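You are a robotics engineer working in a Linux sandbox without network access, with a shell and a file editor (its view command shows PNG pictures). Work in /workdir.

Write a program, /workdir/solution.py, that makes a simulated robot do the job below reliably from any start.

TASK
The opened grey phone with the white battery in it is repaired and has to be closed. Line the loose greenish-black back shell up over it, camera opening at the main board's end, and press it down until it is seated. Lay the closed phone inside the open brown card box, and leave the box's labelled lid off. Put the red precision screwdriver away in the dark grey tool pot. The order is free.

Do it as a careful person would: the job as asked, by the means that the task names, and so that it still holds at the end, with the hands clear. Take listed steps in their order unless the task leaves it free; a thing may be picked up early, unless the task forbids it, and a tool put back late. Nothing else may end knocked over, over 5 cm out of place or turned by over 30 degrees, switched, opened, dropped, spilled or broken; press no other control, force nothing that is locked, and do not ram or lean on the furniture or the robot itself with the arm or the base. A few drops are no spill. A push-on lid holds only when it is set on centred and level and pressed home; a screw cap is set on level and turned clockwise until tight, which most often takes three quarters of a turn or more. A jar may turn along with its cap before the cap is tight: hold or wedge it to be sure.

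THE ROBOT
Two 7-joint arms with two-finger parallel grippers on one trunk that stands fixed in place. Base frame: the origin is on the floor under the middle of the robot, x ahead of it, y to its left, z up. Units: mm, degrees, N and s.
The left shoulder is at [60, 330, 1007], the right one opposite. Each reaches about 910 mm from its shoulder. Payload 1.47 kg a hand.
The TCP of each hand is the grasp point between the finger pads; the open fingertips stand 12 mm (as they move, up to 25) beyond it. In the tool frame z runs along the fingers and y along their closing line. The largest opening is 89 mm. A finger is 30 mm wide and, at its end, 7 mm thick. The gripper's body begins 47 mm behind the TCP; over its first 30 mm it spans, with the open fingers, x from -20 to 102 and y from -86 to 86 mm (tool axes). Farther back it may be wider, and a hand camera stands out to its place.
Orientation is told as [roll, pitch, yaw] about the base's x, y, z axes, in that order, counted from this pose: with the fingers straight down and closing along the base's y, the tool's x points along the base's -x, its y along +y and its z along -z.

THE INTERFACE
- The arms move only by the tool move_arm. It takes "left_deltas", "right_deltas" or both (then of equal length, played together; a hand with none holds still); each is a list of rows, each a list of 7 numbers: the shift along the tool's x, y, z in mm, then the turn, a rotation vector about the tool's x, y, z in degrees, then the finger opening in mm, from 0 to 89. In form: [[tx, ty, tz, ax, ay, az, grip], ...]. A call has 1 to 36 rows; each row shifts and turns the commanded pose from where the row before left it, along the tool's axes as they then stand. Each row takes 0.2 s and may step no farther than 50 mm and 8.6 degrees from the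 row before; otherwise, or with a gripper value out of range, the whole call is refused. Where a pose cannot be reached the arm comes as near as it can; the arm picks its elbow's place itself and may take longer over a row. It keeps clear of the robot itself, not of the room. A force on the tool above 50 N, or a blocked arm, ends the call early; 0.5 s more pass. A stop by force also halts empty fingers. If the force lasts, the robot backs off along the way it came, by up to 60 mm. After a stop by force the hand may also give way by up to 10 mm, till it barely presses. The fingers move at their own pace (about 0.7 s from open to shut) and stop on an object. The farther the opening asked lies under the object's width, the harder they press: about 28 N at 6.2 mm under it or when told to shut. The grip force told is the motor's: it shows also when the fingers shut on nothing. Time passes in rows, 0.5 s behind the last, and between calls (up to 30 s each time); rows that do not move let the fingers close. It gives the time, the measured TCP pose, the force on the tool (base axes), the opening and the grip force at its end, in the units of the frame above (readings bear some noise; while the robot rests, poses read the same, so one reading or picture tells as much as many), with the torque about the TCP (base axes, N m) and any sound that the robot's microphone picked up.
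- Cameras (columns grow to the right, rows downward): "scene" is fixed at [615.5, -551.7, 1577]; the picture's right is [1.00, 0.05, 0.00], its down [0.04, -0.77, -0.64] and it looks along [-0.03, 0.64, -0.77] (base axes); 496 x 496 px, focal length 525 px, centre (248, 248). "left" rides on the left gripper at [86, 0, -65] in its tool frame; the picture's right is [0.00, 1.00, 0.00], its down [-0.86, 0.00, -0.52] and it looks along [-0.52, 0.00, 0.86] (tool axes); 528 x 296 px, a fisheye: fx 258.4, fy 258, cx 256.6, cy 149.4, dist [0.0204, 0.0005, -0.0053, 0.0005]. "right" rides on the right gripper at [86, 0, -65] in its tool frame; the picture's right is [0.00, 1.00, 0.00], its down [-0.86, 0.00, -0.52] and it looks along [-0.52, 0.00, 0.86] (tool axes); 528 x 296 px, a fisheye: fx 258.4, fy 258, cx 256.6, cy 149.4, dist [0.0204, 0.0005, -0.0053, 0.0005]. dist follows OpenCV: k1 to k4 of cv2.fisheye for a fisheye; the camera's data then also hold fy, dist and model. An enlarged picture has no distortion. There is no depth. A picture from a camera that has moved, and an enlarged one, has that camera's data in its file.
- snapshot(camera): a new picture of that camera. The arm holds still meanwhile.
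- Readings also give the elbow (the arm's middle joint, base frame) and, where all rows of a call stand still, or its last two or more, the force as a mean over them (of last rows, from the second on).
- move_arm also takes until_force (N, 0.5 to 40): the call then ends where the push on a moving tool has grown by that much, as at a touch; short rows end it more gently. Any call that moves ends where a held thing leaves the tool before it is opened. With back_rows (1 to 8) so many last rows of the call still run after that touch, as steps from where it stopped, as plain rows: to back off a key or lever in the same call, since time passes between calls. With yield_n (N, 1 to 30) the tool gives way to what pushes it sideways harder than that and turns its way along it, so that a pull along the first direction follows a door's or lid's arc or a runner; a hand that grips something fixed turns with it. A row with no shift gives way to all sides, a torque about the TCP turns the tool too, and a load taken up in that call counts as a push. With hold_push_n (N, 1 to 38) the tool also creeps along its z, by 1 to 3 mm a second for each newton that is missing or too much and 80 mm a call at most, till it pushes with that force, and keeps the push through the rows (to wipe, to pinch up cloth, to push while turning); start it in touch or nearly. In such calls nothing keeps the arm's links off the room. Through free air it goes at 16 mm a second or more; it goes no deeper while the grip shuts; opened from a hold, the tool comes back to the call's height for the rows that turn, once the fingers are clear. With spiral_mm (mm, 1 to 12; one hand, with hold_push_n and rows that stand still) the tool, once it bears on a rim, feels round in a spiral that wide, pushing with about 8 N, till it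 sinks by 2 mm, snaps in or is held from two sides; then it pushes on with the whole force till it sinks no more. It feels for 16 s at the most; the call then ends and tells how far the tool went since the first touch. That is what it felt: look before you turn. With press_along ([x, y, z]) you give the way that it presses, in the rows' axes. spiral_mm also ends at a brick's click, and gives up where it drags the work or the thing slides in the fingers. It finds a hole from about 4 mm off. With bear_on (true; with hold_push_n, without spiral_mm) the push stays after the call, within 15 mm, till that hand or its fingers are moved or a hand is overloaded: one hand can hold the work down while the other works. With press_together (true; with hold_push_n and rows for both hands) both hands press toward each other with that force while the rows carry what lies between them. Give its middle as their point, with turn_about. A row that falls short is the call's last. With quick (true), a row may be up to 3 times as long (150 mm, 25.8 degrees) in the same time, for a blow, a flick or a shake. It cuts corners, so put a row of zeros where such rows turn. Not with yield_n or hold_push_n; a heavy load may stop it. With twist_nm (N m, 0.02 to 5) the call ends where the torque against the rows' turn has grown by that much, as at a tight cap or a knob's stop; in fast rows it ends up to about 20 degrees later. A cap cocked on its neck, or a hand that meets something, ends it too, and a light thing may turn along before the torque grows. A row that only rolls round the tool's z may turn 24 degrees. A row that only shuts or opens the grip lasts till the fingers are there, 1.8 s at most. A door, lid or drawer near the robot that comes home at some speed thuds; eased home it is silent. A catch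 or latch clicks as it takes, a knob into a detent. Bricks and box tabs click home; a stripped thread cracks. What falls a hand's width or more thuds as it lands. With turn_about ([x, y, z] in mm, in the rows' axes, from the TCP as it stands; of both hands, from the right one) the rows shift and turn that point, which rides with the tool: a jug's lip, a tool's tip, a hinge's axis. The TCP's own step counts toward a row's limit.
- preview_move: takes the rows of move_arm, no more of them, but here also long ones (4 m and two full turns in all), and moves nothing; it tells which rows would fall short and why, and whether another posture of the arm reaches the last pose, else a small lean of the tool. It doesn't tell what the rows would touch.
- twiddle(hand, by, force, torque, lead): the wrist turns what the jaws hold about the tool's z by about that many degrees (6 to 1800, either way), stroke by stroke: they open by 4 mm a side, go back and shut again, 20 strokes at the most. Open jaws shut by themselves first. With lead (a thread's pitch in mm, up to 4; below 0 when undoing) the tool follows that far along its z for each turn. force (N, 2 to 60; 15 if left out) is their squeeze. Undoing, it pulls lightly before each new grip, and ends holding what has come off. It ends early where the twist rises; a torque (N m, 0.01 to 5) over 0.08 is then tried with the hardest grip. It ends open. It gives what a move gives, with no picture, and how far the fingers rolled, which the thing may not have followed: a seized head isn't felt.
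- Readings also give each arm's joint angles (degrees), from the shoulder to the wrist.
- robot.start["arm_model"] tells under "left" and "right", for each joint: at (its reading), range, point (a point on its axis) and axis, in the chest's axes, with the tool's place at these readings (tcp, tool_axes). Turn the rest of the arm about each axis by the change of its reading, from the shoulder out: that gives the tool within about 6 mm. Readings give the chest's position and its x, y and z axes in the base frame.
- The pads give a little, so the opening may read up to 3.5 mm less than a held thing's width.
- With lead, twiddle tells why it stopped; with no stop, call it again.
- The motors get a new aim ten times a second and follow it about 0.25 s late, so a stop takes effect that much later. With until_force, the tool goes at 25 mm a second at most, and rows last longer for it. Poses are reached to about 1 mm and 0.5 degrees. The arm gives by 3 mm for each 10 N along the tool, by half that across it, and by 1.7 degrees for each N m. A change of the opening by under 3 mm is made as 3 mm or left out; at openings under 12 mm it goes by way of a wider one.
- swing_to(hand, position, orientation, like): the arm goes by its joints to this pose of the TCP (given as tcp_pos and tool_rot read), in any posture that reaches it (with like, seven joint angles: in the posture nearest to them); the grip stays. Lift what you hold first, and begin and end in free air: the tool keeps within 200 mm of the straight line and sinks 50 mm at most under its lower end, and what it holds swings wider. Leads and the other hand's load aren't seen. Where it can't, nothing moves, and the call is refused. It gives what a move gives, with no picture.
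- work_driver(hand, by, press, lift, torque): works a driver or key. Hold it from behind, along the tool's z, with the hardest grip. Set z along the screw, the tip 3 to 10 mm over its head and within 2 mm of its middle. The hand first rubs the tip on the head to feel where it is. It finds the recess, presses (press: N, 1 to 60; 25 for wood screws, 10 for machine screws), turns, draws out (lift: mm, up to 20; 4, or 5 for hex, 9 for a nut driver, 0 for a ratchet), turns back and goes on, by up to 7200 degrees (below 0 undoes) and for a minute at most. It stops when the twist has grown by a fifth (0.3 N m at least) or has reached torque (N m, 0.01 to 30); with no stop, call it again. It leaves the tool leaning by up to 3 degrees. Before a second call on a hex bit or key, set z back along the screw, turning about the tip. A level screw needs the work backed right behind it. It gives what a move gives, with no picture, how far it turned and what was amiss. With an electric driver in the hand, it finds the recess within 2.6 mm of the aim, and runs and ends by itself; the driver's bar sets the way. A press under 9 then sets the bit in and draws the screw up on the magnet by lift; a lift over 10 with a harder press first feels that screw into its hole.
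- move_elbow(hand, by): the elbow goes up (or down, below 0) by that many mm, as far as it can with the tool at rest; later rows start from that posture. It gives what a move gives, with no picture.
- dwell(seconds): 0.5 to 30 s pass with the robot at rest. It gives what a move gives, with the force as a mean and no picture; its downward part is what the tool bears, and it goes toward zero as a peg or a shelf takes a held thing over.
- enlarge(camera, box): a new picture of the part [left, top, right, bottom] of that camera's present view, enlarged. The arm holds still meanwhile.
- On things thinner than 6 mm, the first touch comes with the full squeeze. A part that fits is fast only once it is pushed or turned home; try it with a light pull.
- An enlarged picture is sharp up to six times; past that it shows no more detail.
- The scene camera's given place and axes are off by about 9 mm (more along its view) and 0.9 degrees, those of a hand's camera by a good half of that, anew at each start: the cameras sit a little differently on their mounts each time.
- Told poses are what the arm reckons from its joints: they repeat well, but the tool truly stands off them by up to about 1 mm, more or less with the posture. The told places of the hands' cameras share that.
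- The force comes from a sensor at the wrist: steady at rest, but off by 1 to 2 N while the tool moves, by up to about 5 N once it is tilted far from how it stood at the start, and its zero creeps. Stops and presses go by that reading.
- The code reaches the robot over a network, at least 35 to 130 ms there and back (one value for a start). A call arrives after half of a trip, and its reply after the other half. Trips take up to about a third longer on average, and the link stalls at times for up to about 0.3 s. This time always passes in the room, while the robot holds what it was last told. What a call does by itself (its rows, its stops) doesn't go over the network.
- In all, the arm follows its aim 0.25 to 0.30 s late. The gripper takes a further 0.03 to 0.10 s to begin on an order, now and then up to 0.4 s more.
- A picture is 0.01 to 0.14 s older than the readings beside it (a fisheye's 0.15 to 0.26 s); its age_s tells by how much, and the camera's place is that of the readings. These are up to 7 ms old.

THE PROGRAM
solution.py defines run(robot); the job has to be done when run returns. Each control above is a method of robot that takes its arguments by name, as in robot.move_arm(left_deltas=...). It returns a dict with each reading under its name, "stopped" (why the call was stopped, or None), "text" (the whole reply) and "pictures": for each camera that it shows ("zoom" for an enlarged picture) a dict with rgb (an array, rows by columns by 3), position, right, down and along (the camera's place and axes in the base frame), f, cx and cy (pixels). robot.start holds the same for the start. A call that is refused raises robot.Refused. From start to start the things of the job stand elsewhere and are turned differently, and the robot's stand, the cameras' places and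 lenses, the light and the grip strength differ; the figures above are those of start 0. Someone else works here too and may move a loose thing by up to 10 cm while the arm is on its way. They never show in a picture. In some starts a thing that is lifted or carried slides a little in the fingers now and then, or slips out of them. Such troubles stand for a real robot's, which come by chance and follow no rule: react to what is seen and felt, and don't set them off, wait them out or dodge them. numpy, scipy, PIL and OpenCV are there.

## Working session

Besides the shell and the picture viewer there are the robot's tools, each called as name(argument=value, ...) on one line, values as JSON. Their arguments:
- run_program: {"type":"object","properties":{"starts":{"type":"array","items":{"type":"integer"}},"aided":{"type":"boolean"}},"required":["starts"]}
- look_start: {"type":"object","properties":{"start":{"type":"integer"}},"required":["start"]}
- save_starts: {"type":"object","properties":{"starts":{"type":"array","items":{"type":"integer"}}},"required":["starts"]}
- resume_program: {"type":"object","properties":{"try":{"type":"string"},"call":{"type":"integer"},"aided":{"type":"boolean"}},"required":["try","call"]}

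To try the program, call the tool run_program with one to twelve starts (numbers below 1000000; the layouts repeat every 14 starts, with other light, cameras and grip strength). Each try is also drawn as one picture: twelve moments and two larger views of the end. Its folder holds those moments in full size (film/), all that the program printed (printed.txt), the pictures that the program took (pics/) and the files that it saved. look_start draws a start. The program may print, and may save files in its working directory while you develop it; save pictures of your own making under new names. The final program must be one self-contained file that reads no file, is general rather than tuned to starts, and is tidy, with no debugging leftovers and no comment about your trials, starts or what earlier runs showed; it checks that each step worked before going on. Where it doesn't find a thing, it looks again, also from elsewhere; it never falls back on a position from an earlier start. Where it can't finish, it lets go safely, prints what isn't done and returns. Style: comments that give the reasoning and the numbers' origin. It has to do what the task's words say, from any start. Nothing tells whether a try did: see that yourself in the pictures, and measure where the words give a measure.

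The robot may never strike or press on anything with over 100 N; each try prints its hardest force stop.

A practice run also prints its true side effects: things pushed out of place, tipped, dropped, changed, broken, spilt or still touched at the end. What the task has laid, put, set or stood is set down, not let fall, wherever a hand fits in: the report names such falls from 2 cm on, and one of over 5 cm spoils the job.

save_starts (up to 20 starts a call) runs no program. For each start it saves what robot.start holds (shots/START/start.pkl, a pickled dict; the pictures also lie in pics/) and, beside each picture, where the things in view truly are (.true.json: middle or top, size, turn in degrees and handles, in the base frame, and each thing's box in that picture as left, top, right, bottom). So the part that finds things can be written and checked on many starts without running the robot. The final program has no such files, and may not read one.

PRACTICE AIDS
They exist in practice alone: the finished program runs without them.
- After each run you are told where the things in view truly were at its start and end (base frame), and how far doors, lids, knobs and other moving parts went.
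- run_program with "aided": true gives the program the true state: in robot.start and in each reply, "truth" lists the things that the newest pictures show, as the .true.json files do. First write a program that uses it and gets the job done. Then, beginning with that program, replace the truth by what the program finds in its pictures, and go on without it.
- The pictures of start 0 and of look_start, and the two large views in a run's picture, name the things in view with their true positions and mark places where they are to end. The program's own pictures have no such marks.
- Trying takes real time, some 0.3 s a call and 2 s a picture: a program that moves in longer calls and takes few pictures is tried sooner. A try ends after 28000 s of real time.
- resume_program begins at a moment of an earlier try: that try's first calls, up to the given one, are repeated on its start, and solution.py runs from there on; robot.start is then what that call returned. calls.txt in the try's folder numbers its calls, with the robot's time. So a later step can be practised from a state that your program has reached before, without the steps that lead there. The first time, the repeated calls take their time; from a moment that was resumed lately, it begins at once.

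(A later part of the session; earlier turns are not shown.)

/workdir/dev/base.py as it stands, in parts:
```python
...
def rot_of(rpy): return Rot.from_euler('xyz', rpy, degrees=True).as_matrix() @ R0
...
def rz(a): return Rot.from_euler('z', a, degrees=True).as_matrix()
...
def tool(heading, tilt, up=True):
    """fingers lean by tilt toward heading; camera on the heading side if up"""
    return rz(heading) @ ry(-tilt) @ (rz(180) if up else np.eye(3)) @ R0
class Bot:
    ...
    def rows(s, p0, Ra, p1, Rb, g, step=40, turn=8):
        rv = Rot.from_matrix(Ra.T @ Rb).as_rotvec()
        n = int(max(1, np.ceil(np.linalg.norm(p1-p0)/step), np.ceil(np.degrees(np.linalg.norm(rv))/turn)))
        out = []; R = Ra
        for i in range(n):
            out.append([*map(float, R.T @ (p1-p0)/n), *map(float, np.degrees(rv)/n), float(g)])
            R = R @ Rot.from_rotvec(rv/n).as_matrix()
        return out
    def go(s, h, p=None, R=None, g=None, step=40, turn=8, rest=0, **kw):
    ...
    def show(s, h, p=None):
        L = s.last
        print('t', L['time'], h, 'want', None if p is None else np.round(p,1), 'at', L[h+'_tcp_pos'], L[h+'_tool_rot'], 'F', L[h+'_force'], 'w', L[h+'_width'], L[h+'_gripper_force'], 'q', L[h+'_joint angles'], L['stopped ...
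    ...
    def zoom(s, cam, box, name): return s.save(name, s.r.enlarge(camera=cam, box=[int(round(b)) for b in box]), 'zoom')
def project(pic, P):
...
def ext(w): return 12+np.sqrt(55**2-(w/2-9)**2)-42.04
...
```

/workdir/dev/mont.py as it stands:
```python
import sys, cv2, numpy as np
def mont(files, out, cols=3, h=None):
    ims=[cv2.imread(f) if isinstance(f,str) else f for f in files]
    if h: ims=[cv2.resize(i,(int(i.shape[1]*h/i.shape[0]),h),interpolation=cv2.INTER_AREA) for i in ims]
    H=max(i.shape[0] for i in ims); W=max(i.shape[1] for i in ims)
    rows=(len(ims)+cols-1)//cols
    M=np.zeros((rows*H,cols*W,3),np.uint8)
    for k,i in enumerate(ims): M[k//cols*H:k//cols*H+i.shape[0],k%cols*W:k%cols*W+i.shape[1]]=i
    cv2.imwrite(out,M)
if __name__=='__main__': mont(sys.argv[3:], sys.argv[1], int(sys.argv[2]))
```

```bash
cd /workdir/runs/008_start0; sed -e 's/ q \[.*\]//' -e "s/'size': [^]]*\], //" printed.txt | cut -c1-150 | tail -n +16 | grep -v '^    \[\]' | head -42; python3 ../../dev/mont.py ../../viz/a.png 3 b0.png b1.png b2.png b3.png b3s.png b4.png
```

```text
t 27.2 right want None at [764.9, -129.2, 788.2] [-0.4, 31.9, 179.8] F [0.2, 0.2, 9.8] w 0.0 22.4 None None
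   truth {'name': 'black back shell', 'centre': [765.0, -129.0, 757.0], 'yaw': -90.0, 'tilt': 0, 'foot_top_z': [753.0, 760.0]}
t 29.1 right want None at [764.4, -129.2, 788.0] [-0.6, 32.4, 179.8] F [1.4, 1.0, 14.7] w 0.0 22.2 None None
   truth {'name': 'black back shell', 'centre': [765.0, -129.0, 757.0], 'yaw': -90.0, 'tilt': 0, 'foot_top_z': [753.0, 760.0]}
t 30.9 right want None at [764.3, -129.2, 786.8] [-0.7, 32.8, 179.7] F [2.9, 0.9, 17.4] w 0.0 22.1 None None
    ['heard: snap']
   truth {'name': 'black back shell', 'centre': [765.0, -129.0, 756.0], 'yaw': -90.0, 'tilt': 0, 'foot_top_z': [752.0, 759.0]}
t 32.8 right want None at [764.1, -129.3, 786.8] [-0.9, 33.1, 179.6] F [0.9, 1.0, 22.6] w 0.0 21.7 None None
   truth {'name': 'black back shell', 'centre': [765.0, -129.0, 756.0], 'yaw': -90.0, 'tilt': 0, 'foot_top_z': [752.0, 759.0]}
t 34.7 right want None at [763.9, -129.4, 786.7] [-1.0, 33.6, 179.6] F [1.6, 0.6, 27.3] w 0.0 21.9 None None
   truth {'name': 'black back shell', 'centre': [765.0, -129.0, 756.0], 'yaw': -90.0, 'tilt': 0, 'foot_top_z': [752.0, 759.0]}
t 37.1 right want None at [764.1, -129.3, 787.4] [-1.1, 34.0, 179.5] F [-1.1, 0.4, 1.3] w 0.0 21.2 stopped in row 6 (right hand): the arm was blocked;
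    ['stops so far: 1', 'stopped in row 6 (right hand): the arm was blocked; the commanded pose is now the measured one']
   truth {'name': 'black back shell', 'centre': [765.0, -129.0, 756.0], 'yaw': -90.0, 'tilt': 0, 'foot_top_z': [752.0, 759.0]}
t 39.0 right want None at [763.0, -129.8, 786.5] [-2.1, 36.5, 179.0] F [-1.7, 0.0, 31.1] w 0.0 21.9 None None
    ['stops so far: 1']
   truth {'name': 'black back shell', 'centre': [765.0, -129.0, 756.0], 'yaw': -90.0, 'tilt': 0, 'foot_top_z': [752.0, 759.0]}
t 41.4 right want None at [763.0, -129.8, 787.2] [-2.3, 37.2, 178.8] F [-2.6, -0.5, 3.4] w 0.0 21.3 stopped in row 6 (right hand): the arm was blocked
    ['stops so far: 2', 'stopped in row 6 (right hand): the arm was blocked; the commanded pose is now the measured one']
   truth {'name': 'black back shell', 'centre': [766.0, -129.0, 756.0], 'yaw': -90.0, 'tilt': 0, 'foot_top_z': [752.0, 759.0]}
t 43.1 right want [ 765.4 -129.   818.5] at [766.2, -129.4, 816.1] [-0.3, 31.2, 180.0] F [-0.7, 0.0, -0.5] w 0.0 20.8 None None
t 45.9 right want [ 765.4 -129.   818.5] at [765.9, -129.0, 817.3] [-0.3, 31.2, 180.0] F [-0.7, -0.2, -0.5] w 84.8 0.2 None None
t 47.1 right want [ 721.1 -129.   793.5] at [721.1, -129.0, 792.4] [-0.3, 31.2, 180.0] F [-0.4, -0.2, -0.4] w 84.8 0.0 None None
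t 48.9 right want [ 721.1 -129.   773.5] at [721.2, -129.0, 771.6] [-0.3, 31.2, 180.0] F [-0.7, 0.1, -0.3] w 84.8 0.1 None None
t 50.5 right want [ 721.1 -129.   773.5] at [721.0, -129.4, 772.4] [-0.1, 31.0, 179.8] F [-3.8, -1.5, 2.0] w 76.9 27.1 None None
t 52.7 right want [ 721.1 -129.   793.5] at [721.1, -129.4, 791.4] [-0.2, 30.9, 179.9] F [-0.5, -0.2, -2.2] w 76.9 27.0 None None
   truth {'name': 'black back shell', 'centre': [766.0, -129.0, 775.0], 'yaw': -89.0, 'tilt': 0, 'foot_top_z': [771.0, 778.0]}
   truth {'name': 'opened grey phone', 'centre': [766.0, -129.0, 772.0], 'yaw': -90.0, 'tilt': 0, 'foot_top_z': [769.0, 776.0]}
[0.01, -0.03, 0.02]
t 56.3 right want [ 721.1 -129.   828.5] at [721.3, -129.4, 826.4] [-0.2, 30.9, 179.9] F [-0.7, 0.0, -2.5] w 76.9 27.2 None None
   truth {'name': 'black back shell', 'centre': [766.0, -129.0, 810.0], 'yaw': -89.0, 'tilt': 0, 'foot_top_z': [806.0, 813.0]}
   truth {'name': 'opened grey phone', 'centre': [766.0, -129.0, 807.0], 'yaw': -90.0, 'tilt': 0, 'foot_top_z': [804.0, 811.0]}
t 60.2 right want [506.4 109.3 827.3] at [506.6, 108.6, 825.8] [0.0, 31.1, -95.9] F [-0.4, -0.2, -1.9] w 76.9 27.4 None None
   truth {'name': 'black back shell', 'centre': [511.0, 153.0, 809.0], 'yaw': -5.0, 'tilt': 0, 'foot_top_z': [806.0, 813.0]}
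   truth {'name': 'opened grey phone', 'centre': [511.0, 153.0, 807.0], 'yaw': -6.0, 'tilt': 0, 'foot_top_z': [804.0, 810.0]}
t 61.8 right want [506.8 113.5 813.1] at [506.8, 113.0, 811.7] [0.1, 20.1, -95.9] F [-0.1, 0.1, -1.9] w 76.9 26.9 None None
t 63.0 right want [506.9 114.  813.1] at [506.8, 112.9, 811.6] [0.0, 20.1, -95.9] F [-0.3, 0.0, -1.8] w 76.9 26.8 None None
t 65.7 right want [506.8 113.5 791.1] at [507.0, 112.8, 796.8] [-0.1, 20.3, -96.0] F [-0.3, 0.0, -2.0] w 76.9 27.6 stopped in row 11 (right hand): the
   truth {'name': 'black back shell', 'centre': [511.0, 154.0, 773.0], 'yaw': -5.0, 'tilt': 9, 'foot_top_z': [758.0, 789.0]}
   truth {'name': 'opened grey phone', 'centre': [511.0, 153.0, 771.0], 'yaw': -6.0, 'tilt': 9, 'foot_top_z': [756.0, 786.0]}
   truth {'name': 'brown card job box', 'centre': [511.0, 153.0, 767.0], 'yaw': 84.0, 'tilt': 0, 'foot_top_z': [750.0, 784.0]}
t 67.5 right want [507.  112.8 796.8] at [507.5, 112.3, 797.1] [0.1, 19.9, -95.9] F [-0.3, 0.0, -0.3] w 77.2 0.1 None None
```

View /workdir/viz/a.png

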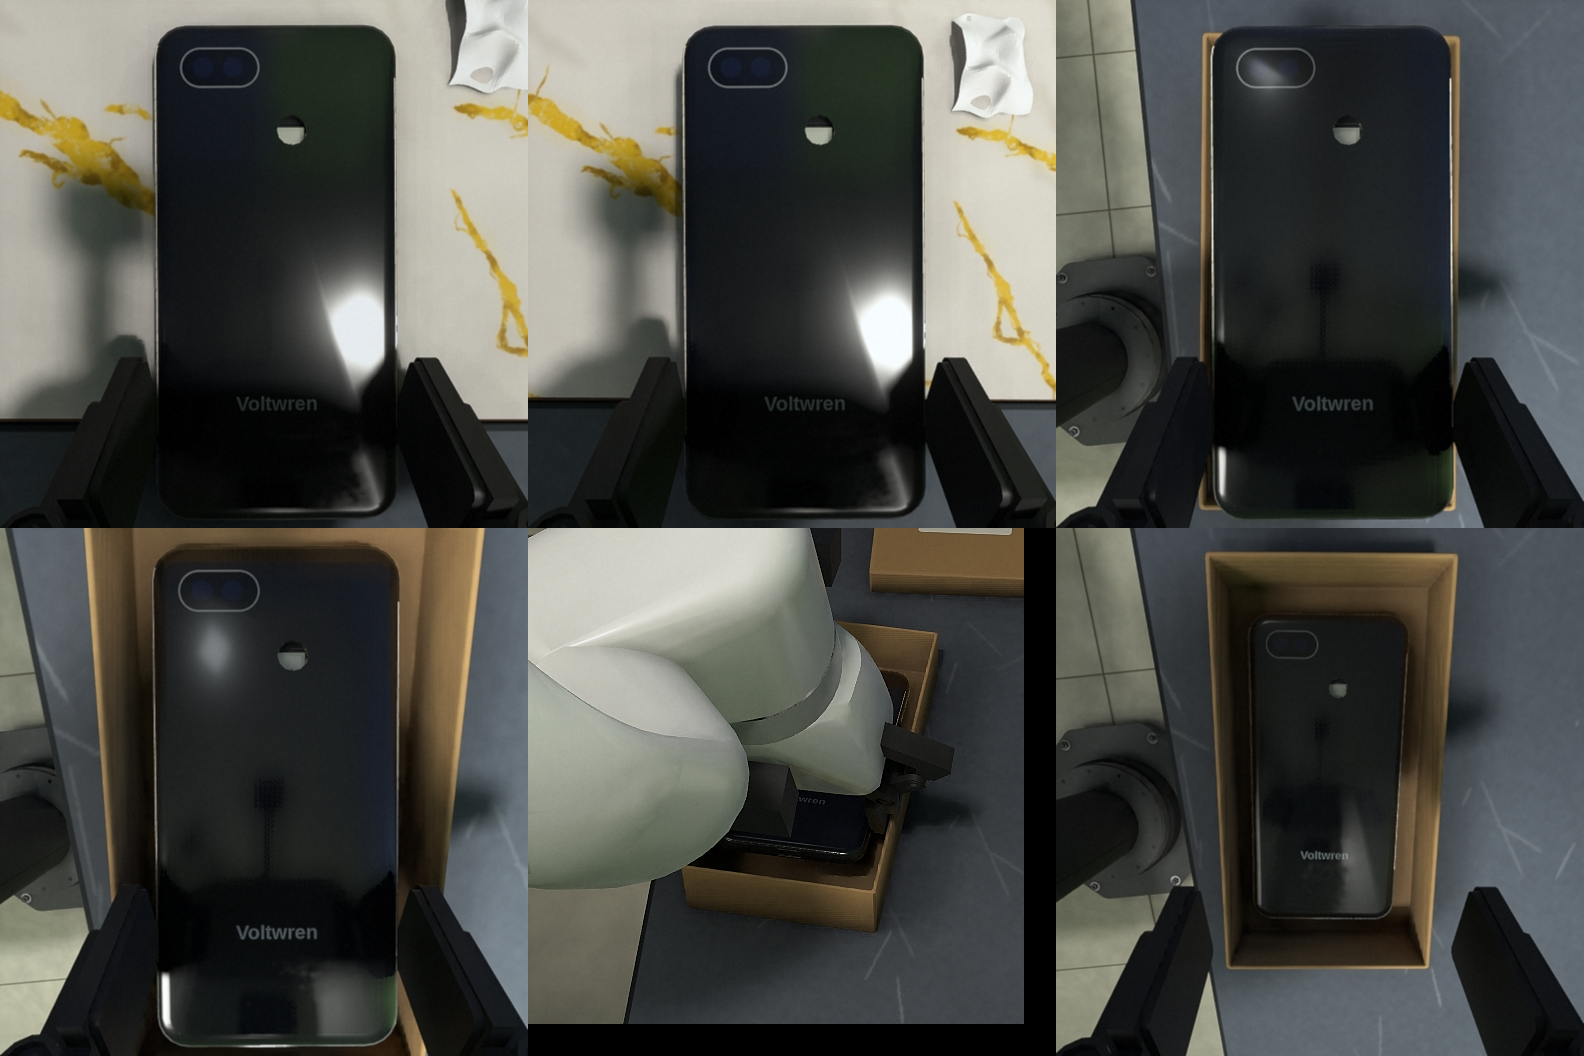

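```bash
cd /workdir
cat > dev/e8.py <<'EOF'
def both(b, pl, Rl, pr, Rr):
    L = b.rows(*b.cmd['left'], np.array(pl,float), Rl, 89); Rr_ = b.rows(*b.cmd['right'], np.array(pr,float), Rr, 89)
    n=max(len(L),len(Rr_)); z=[[0.]*6+[89.]]
    b.last=b.r.move_arm(left_deltas=L+z*(n-len(L)), right_deltas=Rr_+z*(n-len(Rr_)))
    b.cmd['left']=(np.array(pl,float),Rl); b.cmd['right']=(np.array(pr,float),Rr)
def run(robot):
    b = Bot(robot); b.show=lambda *a:None
    pickle.dump(robot.start, open('start.pkl','wb'))
    T={t['name']:t for t in robot.start['truth'] if 'centre' in t}
    ph = np.array(T['opened grey phone']['centre']); sh = ph+[-125,-141,0]; pot=np.array(T['grey tool pot']['centre'])
    both(b,[450,170,1110],tool(-90,10),[450,-190,1110],tool(90,10))
    both(b,[560,150,1100],tool(0,31),[560,-170,1100],tool(0,31))
    b.last=robot.dwell(seconds=0.5)
    for h in ('left','right'):
        b.zoom(h,[0,0,528,296],h+'_wide'); b.zoom(h,[70,60,450,160],h+'_mid'); b.zoom(h,[110,250,410,290],h+'_fing')
        b.show(h)
    T.update({t['name']:t for t in robot.snapshot(camera='left')['truth'] if 'centre' in t})
    h='right'; R=tool(0,31)
    for nm,P in (('shell',sh),('phone',ph),('driver',ph+[-171,-42,0])):
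        b.go(h,[P[0]-65,P[1],840],R,rest=2); b.zoom(h,[110,0,406,296],nm)
    b.go(h,[ph[0]-45,ph[1],840]); b.go(h,[ph[0]-45,ph[1],790],rest=2); b.zoom(h,[110,0,406,296],'phone_near')
    b.go(h,[ph[0]-45,ph[1],840]); b.go(h,[sh[0]-45,sh[1],840]);b.go(h,[sh[0]-45,sh[1],790],rest=2); b.zoom(h,[110,0,406,296],'shell_near')
    b.go(h,[sh[0]-45,sh[1],900]); b.go(h,[450,-300,1050])
    h='left'; bx=T['brown card job box']['centre']
    b.go(h,[min(bx[0]-60,600),min(bx[1],200),900],rest=2); b.zoom(h,[90,20,426,276],'box')
    b.go(h,[min(pot[0]-150,680),min(pot[1],150),950],tool(0,50),rest=2); b.zoom(h,[90,20,426,276],'pot')
EOF
cat dev/base.py dev/e8.py > solution.py
```

```text
(no output)
```

run_program(starts=[0,1,2,6,8,9], aided=true)

```text
start 0: the program ran to its end; ended at 30 s after 29 calls; force stops 0; side effects: none; picture: runs/009_start0/film.png
truly, at the start (base frame, mm): opened grey phone middle [765.0, -129.0, 753.0], turned -90.0 degrees; brown card job box top [511.0, 153.0, 752.0], turned 84.0 degrees; red precision screwdriver middle [594.0, -171.0, 754.0], turned 0.0 degrees; grey tool pot middle [874.0, 151.0, 790.0], turned 39.0 degrees; brown card job box middle [511.0, 153.0, 767.0], turned 84.0 degrees; blue bottle cap middle [788.0, 279.0, 1061.0], turned -50.0 degrees
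truly, at the end (base frame, mm): opened grey phone middle [765.0, -129.0, 753.0], turned -90.0 degrees; brown card job box top [511.0, 153.0, 752.0], turned 84.0 degrees; red precision screwdriver middle [594.0, -171.0, 754.0], turned 0.0 degrees; grey tool pot middle [874.0, 151.0, 790.0], turned 39.0 degrees; large water bottle middle [788.0, 279.0, 907.0], turned -50.0 degrees; blue bottle cap middle [788.0, 279.0, 1061.0], turned -50.0 degrees; brown card job box middle [511.0, 153.0, 767.0], turned 84.0 degrees; steel wristwatch middle [982.0, 63.0, 899.0], turned -62.0 degrees; clear swing hood middle [992.0, 228.0, 943.0], turned to -0.0 degrees (shut 0.0, open 72.0); small black screwdriver middle [904.0, 43.0, 753.0], turned 58.0 degrees; brown card job box lid middle [580.0, 400.0, 758.0], turned -90.0 degrees; blue swing-hood box middle [1002.0, 228.0, 912.0], turned -90.0 degrees; blue pry stick middle [923.0, 15.0, 753.0], turned -120.0 degrees; clear tool bag middle [925.0, 19.0, 755.0]; watch bracelet end middle [1010.0, 78.0, 897.0], turned to -0.0 degrees (shut 0.0, open 100.0); white phone battery middle [751.0, -129.0, 755.0], turned -90.0 degrees
truly, parts that move: clear swing hood turns from 0 (shut) to 72 (open) degrees: -0 at the start, -0 to -0 on the way, -0 at the end; watch bracelet end turns from 0 (shut) to 100 (open) degrees: -0 at the start, -0 to -0 on the way, -0 at the end

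start 1: the program ran to its end; ended at 31 s after 29 calls; force stops 0; side effects: none; picture: runs/009_start1/film.png
truly, at the start (base frame, mm): opened grey phone middle [815.0, -29.0, 753.0], turned -90.0 degrees; brown card job box top [671.0, 194.0, 752.0], turned 76.0 degrees; red precision screwdriver middle [644.0, -71.0, 754.0], turned 0.0 degrees; grey tool pot middle [845.0, 226.0, 790.0], turned -53.0 degrees
truly, at the end (base frame, mm): opened grey phone middle [815.0, -29.0, 753.0], turned -90.0 degrees; brown card job box top [671.0, 194.0, 752.0], turned 76.0 degrees; red precision screwdriver middle [644.0, -71.0, 754.0], turned 0.0 degrees; grey tool pot middle [845.0, 226.0, 790.0], turned -53.0 degrees; brown card job box middle [671.0, 194.0, 767.0], turned 76.0 degrees; large water bottle middle [838.0, 379.0, 907.0], turned -50.0 degrees; loudspeaker module middle [751.0, -49.0, 755.0], turned -90.0 degrees; white phone battery middle [801.0, -29.0, 755.0], turned -90.0 degrees; blue bottle cap middle [838.0, 379.0, 1061.0], turned -50.0 degrees; black main board middle [865.0, -29.0, 755.0], turned -90.0 degrees; small black screwdriver middle [954.0, 143.0, 753.0], turned 58.0 degrees; steel wristwatch middle [1032.0, 162.0, 899.0], turned -62.0 degrees; blue pry stick middle [973.0, 115.0, 753.0], turned -120.0 degrees; clear tool bag middle [975.0, 119.0, 755.0]; black back shell middle [690.0, -170.0, 754.0], turned -90.0 degrees; watch bracelet end middle [1060.0, 178.0, 897.0], turned to -0.0 degrees (shut 0.0, open 100.0)
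truly, parts that move: watch bracelet end turns from 0 (shut) to 100 (open) degrees: -0 at the start, -0 to -0 on the way, -0 at the end

start 2: the program ran to its end; ended at 32 s after 29 calls; force stops 0; side effects: none; picture: runs/009_start2/film.png
truly, at the start (base frame, mm): opened grey phone middle [815.0, -79.0, 753.0], turned -90.0 degrees; brown card job box top [534.0, -79.0, 752.0], turned -81.0 degrees; red precision screwdriver middle [644.0, -121.0, 754.0], turned 0.0 degrees; grey tool pot middle [853.0, 157.0, 790.0], turned -126.0 degrees; brown card job box middle [534.0, -79.0, 767.0], turned -81.0 degrees
truly, at the end (base frame, mm): opened grey phone middle [815.0, -79.0, 753.0], turned -90.0 degrees; brown card job box top [534.0, -79.0, 752.0], turned -81.0 degrees; red precision screwdriver middle [644.0, -121.0, 754.0], turned 0.0 degrees; grey tool pot middle [853.0, 157.0, 790.0], turned -126.0 degrees; large water bottle middle [838.0, 329.0, 907.0], turned -50.0 degrees; blue bottle cap middle [838.0, 329.0, 1061.0], turned -50.0 degrees; loudspeaker module middle [751.0, -99.0, 755.0], turned -90.0 degrees; white phone battery middle [801.0, -79.0, 755.0], turned -90.0 degrees; brown card job box middle [534.0, -79.0, 767.0], turned -81.0 degrees; small black screwdriver middle [954.0, 93.0, 753.0], turned 58.0 degrees; steel wristwatch middle [1032.0, 112.0, 899.0], turned -62.0 degrees; black main board middle [865.0, -79.0, 755.0], turned -90.0 degrees; brown card job box lid middle [630.0, 450.0, 758.0], turned -90.0 degrees; blue pry stick middle [973.0, 65.0, 753.0], turned -120.0 degrees; clear tool bag middle [975.0, 69.0, 755.0]; clear swing hood middle [1042.0, 278.0, 943.0], turned to -0.0 degrees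 (shut 0.0, open 72.0)
truly, parts that move: black phone power key slides from 0 (shut) to 1 (open) mm: -0 at the start, -0 to -0 on the way, -0 at the end; clear swing hood turns from 0 (shut) to 72 (open) degrees: -0 at the start, -0 to -0 on the way, -0 at the end

start 6: the program ran to its end; ended at 32 s after 29 calls; force stops 0; side effects: none; picture: runs/009_start6/film.png
truly, at the start (base frame, mm): opened grey phone middle [765.0, -79.0, 753.0], turned -90.0 degrees; brown card job box top [515.0, 224.0, 752.0], turned 173.0 degrees; red precision screwdriver middle [594.0, -121.0, 754.0], turned 0.0 degrees; grey tool pot middle [784.0, 199.0, 790.0], turned -19.0 degrees; brown card job box middle [515.0, 224.0, 767.0], turned 173.0 degrees; blue bottle cap middle [788.0, 329.0, 1061.0], turned -50.0 degrees; large water bottle middle [788.0, 329.0, 907.0], turned -50.0 degrees; brown card job box lid middle [580.0, 450.0, 758.0], turned -90.0 degrees
truly, at the end (base frame, mm): opened grey phone middle [765.0, -79.0, 753.0], turned -90.0 degrees; brown card job box top [515.0, 224.0, 752.0], turned 173.0 degrees; red precision screwdriver middle [594.0, -121.0, 754.0], turned 0.0 degrees; grey tool pot middle [784.0, 199.0, 790.0], turned -19.0 degrees; brown card job box middle [515.0, 224.0, 767.0], turned 173.0 degrees; large water bottle middle [788.0, 329.0, 907.0], turned -50.0 degrees; blue bottle cap middle [788.0, 329.0, 1061.0], turned -50.0 degrees; white phone battery middle [751.0, -79.0, 755.0], turned -90.0 degrees; loudspeaker module middle [701.0, -99.0, 755.0], turned -90.0 degrees; steel wristwatch middle [982.0, 112.0, 899.0], turned -62.0 degrees; small black screwdriver middle [904.0, 93.0, 753.0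], turned 58.0 degrees; black main board middle [815.0, -79.0, 755.0], turned -90.0 degrees; blue pry stick middle [923.0, 65.0, 753.0], turned -120.0 degrees; clear tool bag middle [925.0, 69.0, 755.0]; brown card job box lid middle [580.0, 450.0, 758.0], turned -90.0 degrees; black back shell middle [640.0, -220.0, 754.0], turned -90.0 degrees
truly, parts that move: grey phone power key slides from 0 (shut) to 1 (open) mm: -0 at the start, -0 to -0 on the way, -0 at the end; black phone power key slides from 0 (shut) to 1 (open) mm: -0 at the start, -0 to -0 on the way, -0 at the end

start 8: the program ran to its end; ended at 32 s after 29 calls; force stops 0; side effects: none; picture: runs/009_start8/film.png
truly, at the start (base frame, mm): opened grey phone middle [765.0, -79.0, 753.0], turned -90.0 degrees; brown card job box top [548.0, 266.0, 752.0], turned 1.0 degrees; red precision screwdriver middle [594.0, -121.0, 754.0], turned 0.0 degrees; grey tool pot middle [905.0, 324.0, 790.0], turned -13.0 degrees; black back shell middle [640.0, -220.0, 754.0], turned -90.0 degrees; loudspeaker module middle [701.0, -99.0, 755.0], turned -90.0 degrees; brown card job box middle [548.0, 266.0, 767.0], turned 1.0 degrees
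truly, at the end (base frame, mm): opened grey phone middle [765.0, -79.0, 753.0], turned -90.0 degrees; brown card job box top [548.0, 266.0, 752.0], turned 1.0 degrees; red precision screwdriver middle [594.0, -121.0, 754.0], turned 0.0 degrees; grey tool pot middle [905.0, 324.0, 790.0], turned -13.0 degrees; large water bottle middle [788.0, 329.0, 907.0], turned -50.0 degrees; blue bottle cap middle [788.0, 329.0, 1061.0], turned -50.0 degrees; brown card job box middle [548.0, 266.0, 767.0], turned 1.0 degrees; steel wristwatch middle [982.0, 112.0, 899.0], turned -62.0 degrees; white phone battery middle [751.0, -79.0, 755.0], turned -90.0 degrees; small black screwdriver middle [904.0, 93.0, 753.0], turned 58.0 degrees; loudspeaker module middle [701.0, -99.0, 755.0], turned -90.0 degrees; blue pry stick middle [923.0, 65.0, 753.0], turned -120.0 degrees; clear tool bag middle [925.0, 69.0, 755.0]; black main board middle [815.0, -79.0, 755.0], turned -90.0 degrees; watch bracelet end middle [1010.0, 128.0, 897.0], turned to -0.0 degrees (shut 0.0, open 100.0); clear swing hood middle [992.0, 278.0, 943.0], turned to -0.0 degrees (shut 0.0, open 72.0)
truly, parts that move: black phone power key slides from 0 (shut) to 1 (open) mm: -0 at the start, -0 to -0 on the way, -0 at the end; watch bracelet end turns from 0 (shut) to 100 (open) degrees: -0 at the start, -0 to -0 on the way, -0 at the end; clear swing hood turns from 0 (shut) to 72 (open) degrees: -0 at the start, -0 to -0 on the way, -0 at the end

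start 9: the program ran to its end; ended at 31 s after 29 calls; force stops 0; side effects: none; picture: runs/009_start9/film.png
truly, at the start (base frame, mm): opened grey phone middle [815.0, -79.0, 753.0], turned -90.0 degrees; brown card job box top [685.0, 171.0, 752.0], turned 78.0 degrees; red precision screwdriver middle [644.0, -121.0, 754.0], turned 0.0 degrees; grey tool pot middle [918.0, 175.0, 790.0], turned -92.0 degrees; brown card job box middle [685.0, 171.0, 767.0], turned 78.0 degrees; black back shell middle [690.0, -220.0, 754.0], turned -90.0 degrees; brown card job box lid middle [630.0, 450.0, 758.0], turned -90.0 degrees; blue bottle cap middle [838.0, 329.0, 1061.0], turned -50.0 degrees; loudspeaker module middle [751.0, -98.0, 755.0], turned -90.0 degrees
truly, at the end (base frame, mm): opened grey phone middle [815.0, -79.0, 753.0], turned -90.0 degrees; brown card job box top [685.0, 171.0, 752.0], turned 78.0 degrees; red precision screwdriver middle [644.0, -121.0, 754.0], turned 0.0 degrees; grey tool pot middle [918.0, 175.0, 790.0], turned -92.0 degrees; brown card job box middle [685.0, 171.0, 767.0], turned 78.0 degrees; large water bottle middle [838.0, 329.0, 907.0], turned -50.0 degrees; blue bottle cap middle [838.0, 329.0, 1061.0], turned -50.0 degrees; loudspeaker module middle [751.0, -98.0, 755.0], turned -90.0 degrees; white phone battery middle [801.0, -79.0, 755.0], turned -90.0 degrees; steel wristwatch middle [1032.0, 113.0, 899.0], turned -62.0 degrees; small black screwdriver middle [954.0, 93.0, 753.0], turned 58.0 degrees; black main board middle [865.0, -79.0, 755.0], turned -90.0 degrees; brown card job box lid middle [630.0, 450.0, 758.0], turned -90.0 degrees; blue pry stick middle [973.0, 65.0,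 753.0], turned -120.0 degrees; clear tool bag middle [975.0, 69.0, 755.0]; clear swing hood middle [1042.0, 278.0, 943.0], turned to -0.0 degrees (shut 0.0, open 72.0)
truly, parts that move: black phone power key slides from 0 (shut) to 1 (open) mm: -0 at the start, -0 to -0 on the way, -0 at the end; clear swing hood turns from 0 (shut) to 72 (open) degrees: -0 at the start, -0 to -0 on the way, -0 at the end
```

```bash
cd /workdir/runs
python3 ../dev/mont.py ../viz/a.png 3 009_start8/left_wide.png 009_start8/left_mid.png 009_start8/right_mid.png 009_start8/left_fing.png 009_start8/pot.png 009_start8/box.png
```

```text
(no output)
```

View /workdir/viz/a.png

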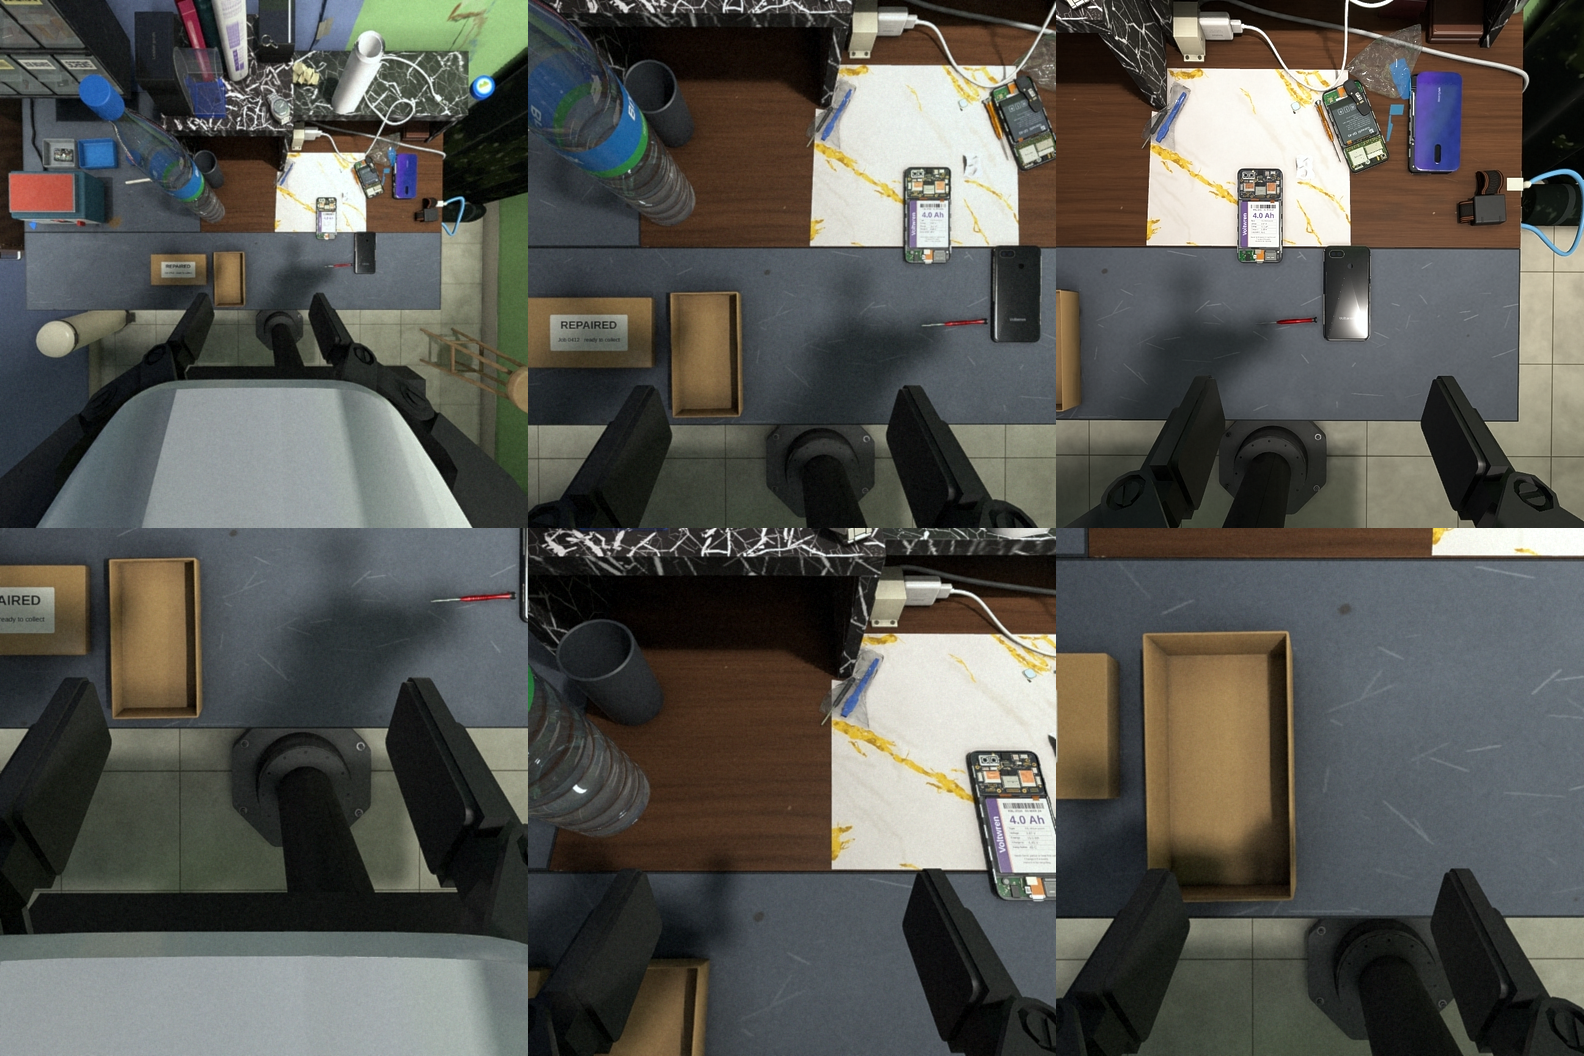

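```bash
cd /workdir; cat > dev/fing.py <<'EOF'
import sys; sys.path.insert(0,'/workdir/dev')
from base import *
from scipy.optimize import least_squares
from mont import mont
def load(s,n,run='009'): return pickle.load(open(f'/workdir/runs/{run}_start{s}/{n}.pkl','rb'))
def fmodel(w, m=np.zeros(5)):
    P=[];N=[];T=[]; tip=ext(w); hw=w/2
    for s in (-1,1):
        for x in np.linspace(-10,10,12): P.append([x,s*hw,tip+m[0]]); T.append([1,0,0]); N.append([0,0,1])
        for z in np.linspace(-30,-5,12): P.append([-15+m[1],s*hw,tip+z]); T.append([0,0,1]); N.append([-1,0,0])
        for z in np.linspace(-12,-4,6): P.append([15,s*(hw+7+m[2]),tip+z]); T.append([0,0,1]); N.append([0,s,0])
        for y in np.linspace(3,6,4): P.append([14+m[3],s*(hw+y),tip-1+m[3]]); T.append([0,1,0]); N.append([1,0,1])
        for z in np.linspace(-30,-15,8): P.append([7.5,s*(hw+12+m[4]),tip+z]); T.append([0,0,1]); N.append([0,s,0])
    return map(lambda a:np.array(a,float),(P,T,N))
def proj(pic,P): return project(pic,P)
def offsets(pic,L,P,T,N,reach):
    uv=proj(pic,P); t=proj(pic,P+T*.5)-uv; t/=np.linalg.norm(t,axis=1)[:,None]
    n=np.c_[-t[:,1],t[:,0]]; n*=np.sign(((proj(pic,P+N*.5)-uv)*n).sum(1))[:,None]
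    s=np.arange(-reach,reach+.1,.5)
    prof=0
    for k in (-2,-1,0,1,2):
        q=(uv[:,None]+s[None,:,None]*n[:,None]+k*t[:,None]).astype(np.float32)-.5
        prof=prof+cv2.remap(L,q[...,0],q[...,1],cv2.INTER_LINEAR,borderMode=cv2.BORDER_REPLICATE)/5
    g=np.gradient(prof,.5,axis=1); i=np.clip(g.argmax(1),1,len(s)-2); r=np.arange(len(P))
    a,b,c=g[r,i-1],g[r,i],g[r,i+1]
    d=s[i]+.5*np.clip(.5*(a-c)/np.minimum(a-2*b+c,-1e-6),-1,1)
    return uv+d[:,None]*n,n,b
if __name__=='__main__':
  obs=[];ims=[]
  for s in (0,1,2,6,8,9):
    for h in ('left','right'):
        rep=load(s,h+'_fing'); pic=rep['pictures']['zoom']
        p=np.array(rep[h+'_tcp_pos']); R=rot_of(rep[h+'_tool_rot']); w=rep[h+'_width']
        L=cv2.GaussianBlur(np.log(pic['rgb'].astype(np.float32).mean(2)+12),(0,0),.8)
        P,T,N=fmodel(w); d=np.zeros(3)
        for reach in (35,20,10,5,3):
            q,n,g=offsets(pic,L,p+(P-d)@R.T,T@R.T,N@R.T,reach)
            f=lambda d:((proj(pic,p+(P-d)@R.T)-q)*n).sum(1)*np.minimum(g/.1,1)
            d=least_squares(f,d,loss='cauchy',f_scale=reach/6).x
        print(s,h,d.round(2),np.median(abs(f(d))).round(2), (R.T@(pic['position']-p)).round(2))
        obs.append((pic,p,R,w,q,n,g,d))
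        im=np.clip(pic['rgb'][...,::-1]*2.5,0,255).astype(np.uint8).copy()
        for u in proj(pic,p+(P-d)@R.T): cv2.circle(im,tuple(np.round((u-.5)*8).astype(int)),8,(0,255,255),-1,cv2.LINE_AA,3)
        ims.append(im[120:380])
  def F(x):
    out=[]
    for k,(pic,p,R,w,q,n,g,d) in enumerate(obs):
        P,T,N=fmodel(w,x[:5]); out.append(((proj(pic,p+(P-x[5+3*k:8+3*k])@R.T)-q)*n).sum(1)*np.minimum(g/.1,1))
    return np.r_[np.concatenate(out),x[:5]*3]
  r=least_squares(F,np.r_[np.zeros(5),np.concatenate([o[-1] for o in obs])],loss='cauchy',f_scale=.5)
  print(r.x[:5].round(2), r.x[5:].reshape(-1,3).mean(0).round(2), r.x[5:].reshape(-1,3).std(0).round(2), np.median(abs(r.fun)))
  mont(ims[:4],'/workdir/viz/a.png',2)
EOF
python3 dev/fing.py
```

```text
Traceback (most recent call last):
  File "/workdir/dev/fing.py", line 33, in <module>
    p=np.array(rep[h+'_tcp_pos']); R=rot_of(rep[h+'_tool_rot']); w=rep[h+'_width']
               ~~~^^^^^^^^^^^^^^
KeyError: 'left_tcp_pos'
```

View /workdir/viz/a.png

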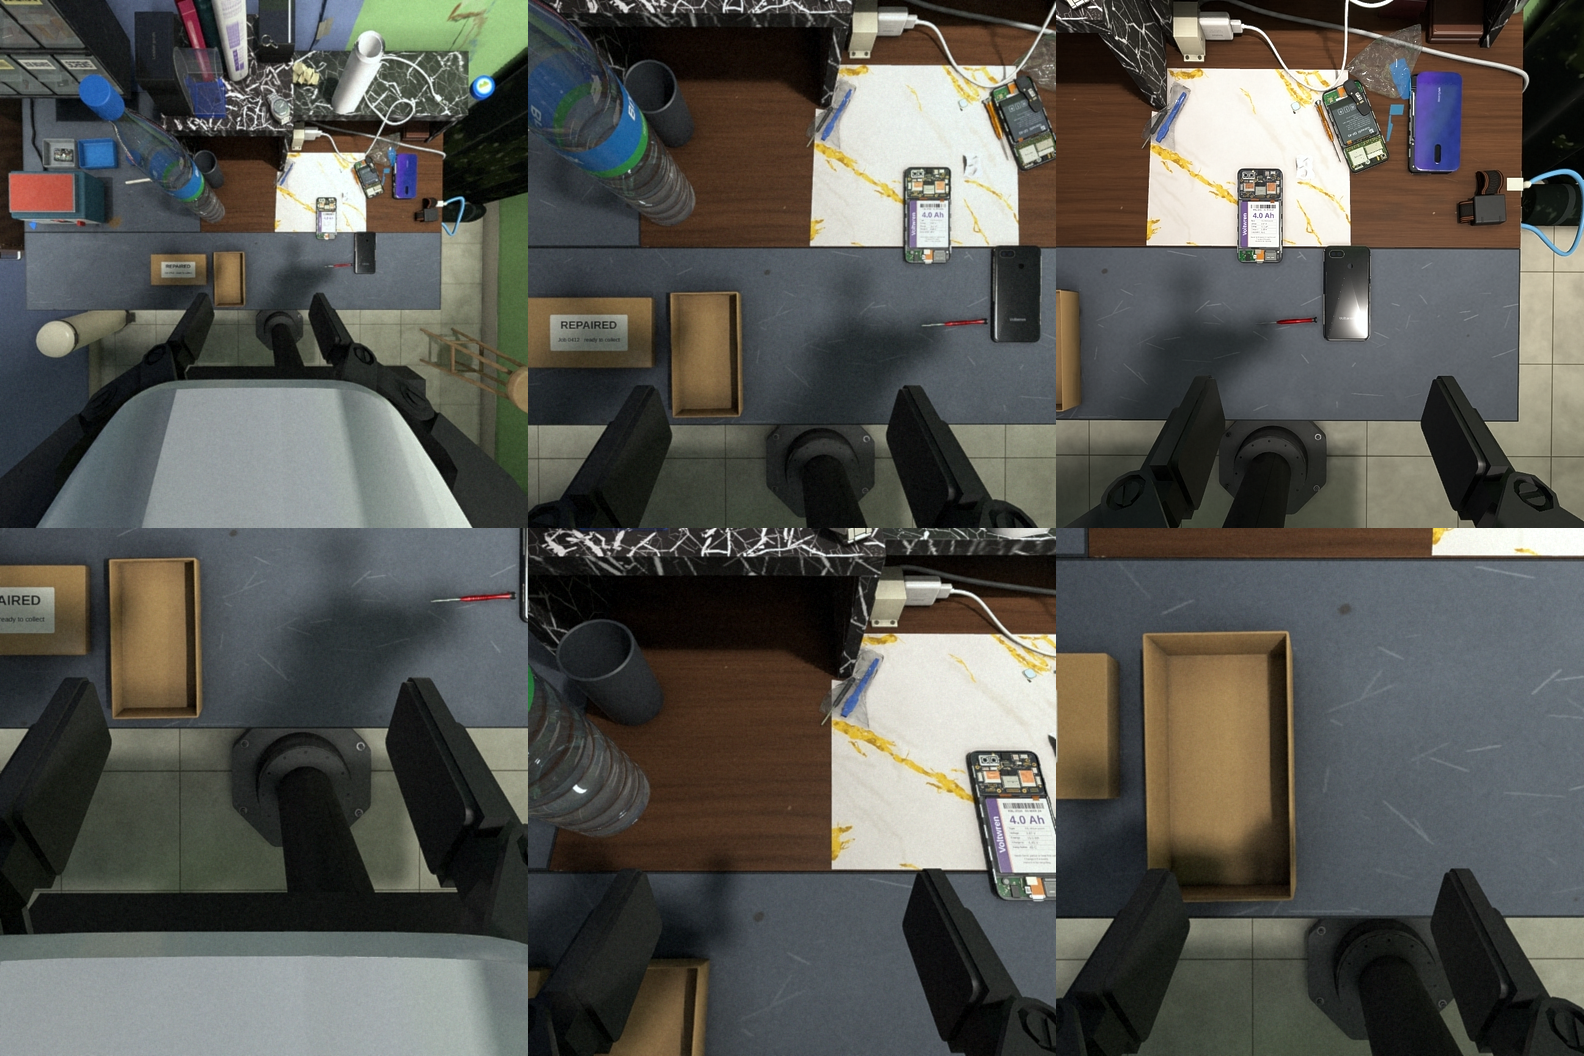

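```bash
cd /workdir
python3 - <<'EOF'
s=open('/workdir/dev/fing.py').read()
s=s.replace("def fmodel","""def toolpose(s,h,pic,run='009'):
    st=load(s,'start',run); c=st['pictures'][h]; R=rot_of(st[h+'_tool_rot']); p=np.array(st[h+'_tcp_pos'])
    mt=R.T@(c['position']-p); mR=R.T@np.c_[c['right'],c['down'],c['along']]
    Rt=np.c_[pic['right'],pic['down'],pic['along']]@mR.T
    return pic['position']-Rt@mt, Rt, mt, mR
def fmodel""",1)
s=s.replace("p=np.array(rep[h+'_tcp_pos']); R=rot_of(rep[h+'_tool_rot']); w=rep[h+'_width']","p,R,mt,mR=toolpose(s,h,pic); w=88.75")
s=s.replace("(R.T@(pic['position']-p)).round(2))","mt.round(1), mR[:,2].round(3))")
open('/workdir/dev/fing.py','w').write(s)
EOF
python3 dev/fing.py
```

```text
0 left [0.71 4.88 2.21] 0.23 [ 86.4  -0.9 -63.5] [-0.517 -0.002  0.856]
0 right [ 3.42 -5.87  6.44] 0.22 [ 86.1   0.8 -64.4] [-0.517 -0.     0.856]
1 left [-3.    1.06  2.55] 0.13 [ 86.9   0.  -63.9] [-0.516  0.001  0.856]
1 right [-4.19  1.61 11.35] 0.17 [ 86.   -0.1 -64.6] [-0.517 -0.     0.856]
2 left [-3.6  -4.87  6.44] 0.29 [ 86.6   0.8 -63.7] [-0.517  0.001  0.856]
2 right [ 7.15 -4.92 -1.24] 0.2 [ 86.3  -1.  -64.5] [-0.516  0.001  0.856]
6 left [0.34 5.86 0.64] 0.17 [ 85.3   0.1 -63.4] [-0.518 -0.001  0.855]
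6 right [-5.67 -0.28 -4.35] 0.31 [ 87.1   0.1 -64.6] [-0.518 -0.001  0.856]
8 left [1.71 2.93 0.13] 0.24 [ 86.1  -0.8 -63.7] [-0.517  0.002  0.856]
8 right [ 5.47 -5.66 -9.28] 0.18 [ 86.4   0.7 -64.5] [-0.517  0.002  0.856]
9 left [7.18 1.77 0.11] 0.25 [ 85.8   0.5 -63.9] [-0.519 -0.001  0.855]
9 right [-0.17 -0.91 -1.58] 0.24 [ 87.2  -0.  -64.6] [-0.518  0.     0.856]
[-0.04  0.05  0.12  0.6   1.14] [ 1.03 -0.35  1.3 ] [4.2  3.94 5.12] 0.21168423826356192
```

View /workdir/viz/a.png

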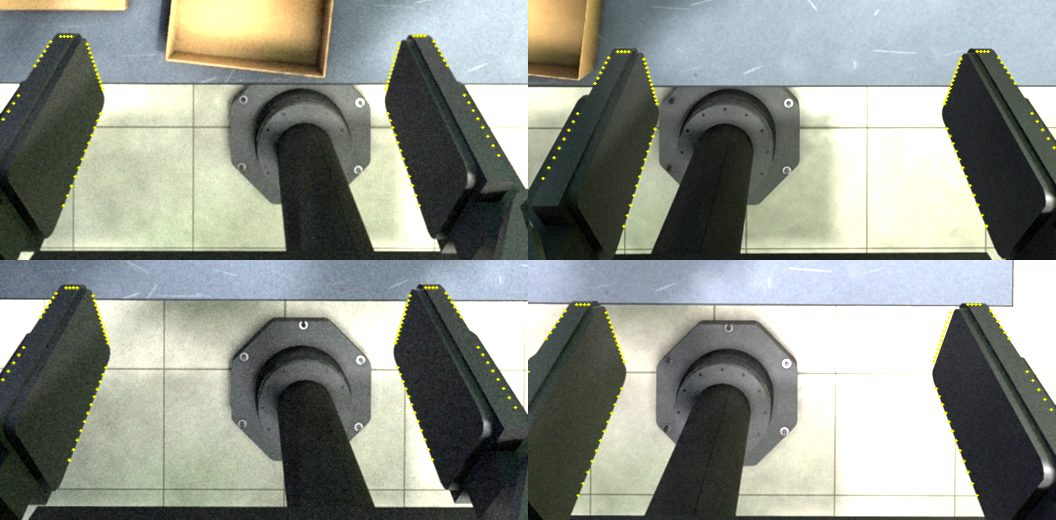

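```bash
cd /workdir
cat > dev/meas.py <<'EOF'
from fing import *
D={(9,'right'):[-.17,-.91,-1.58],(9,'left'):[7.18,1.77,.11],(8,'left'):[1.71,2.93,.13]}
def ortho(s,h,name,c,z,hx,hy,res,yaw=0,gain=1.):
    pic=dict(load(s,name)['pictures']['zoom']); p,R,_,_=toolpose(s,h,pic)
    pic['position']=pic['position']+R@D[s,h]
    X,Y=np.meshgrid(np.arange(-hx,hx+1e-6,res),np.arange(hy,-hy-1e-6,-res))
    P=np.c_[X.ravel(),Y.ravel(),0*X.ravel()]@rz(yaw).T+[c[0],c[1],z]
    uv=(project(pic,P)-.5).astype(np.float32).reshape(*X.shape,2)
    im=cv2.remap(pic['rgb'],uv[...,0],uv[...,1],cv2.INTER_CUBIC)[...,::-1]
    im=(255*(im/255.)**gain).astype(np.uint8).copy()
    for x in range(-int(hx//10)*10,int(hx)+1,10):
        for y in range(-int(hy//10)*10,int(hy)+1,10):
            cv2.drawMarker(im,(int(round((x+hx)/res)),int(round((hy-y)/res))),(0,255,255) if (x or y) else (0,0,255),cv2.MARKER_CROSS,5)
    return im
if __name__=='__main__':
  mont([ortho(9,'right','phone_near',(815,-79),755.8,85,45,.25,gain=.7),ortho(9,'right','shell_near',(690,-220),756,85,45,.25,gain=.6),
      ortho(9,'right','driver',(644,-121),754,85,20,.25,90,.7)],'/workdir/viz/a.png',2)
EOF
cd dev; python3 meas.py
```

```text
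(no output)
```

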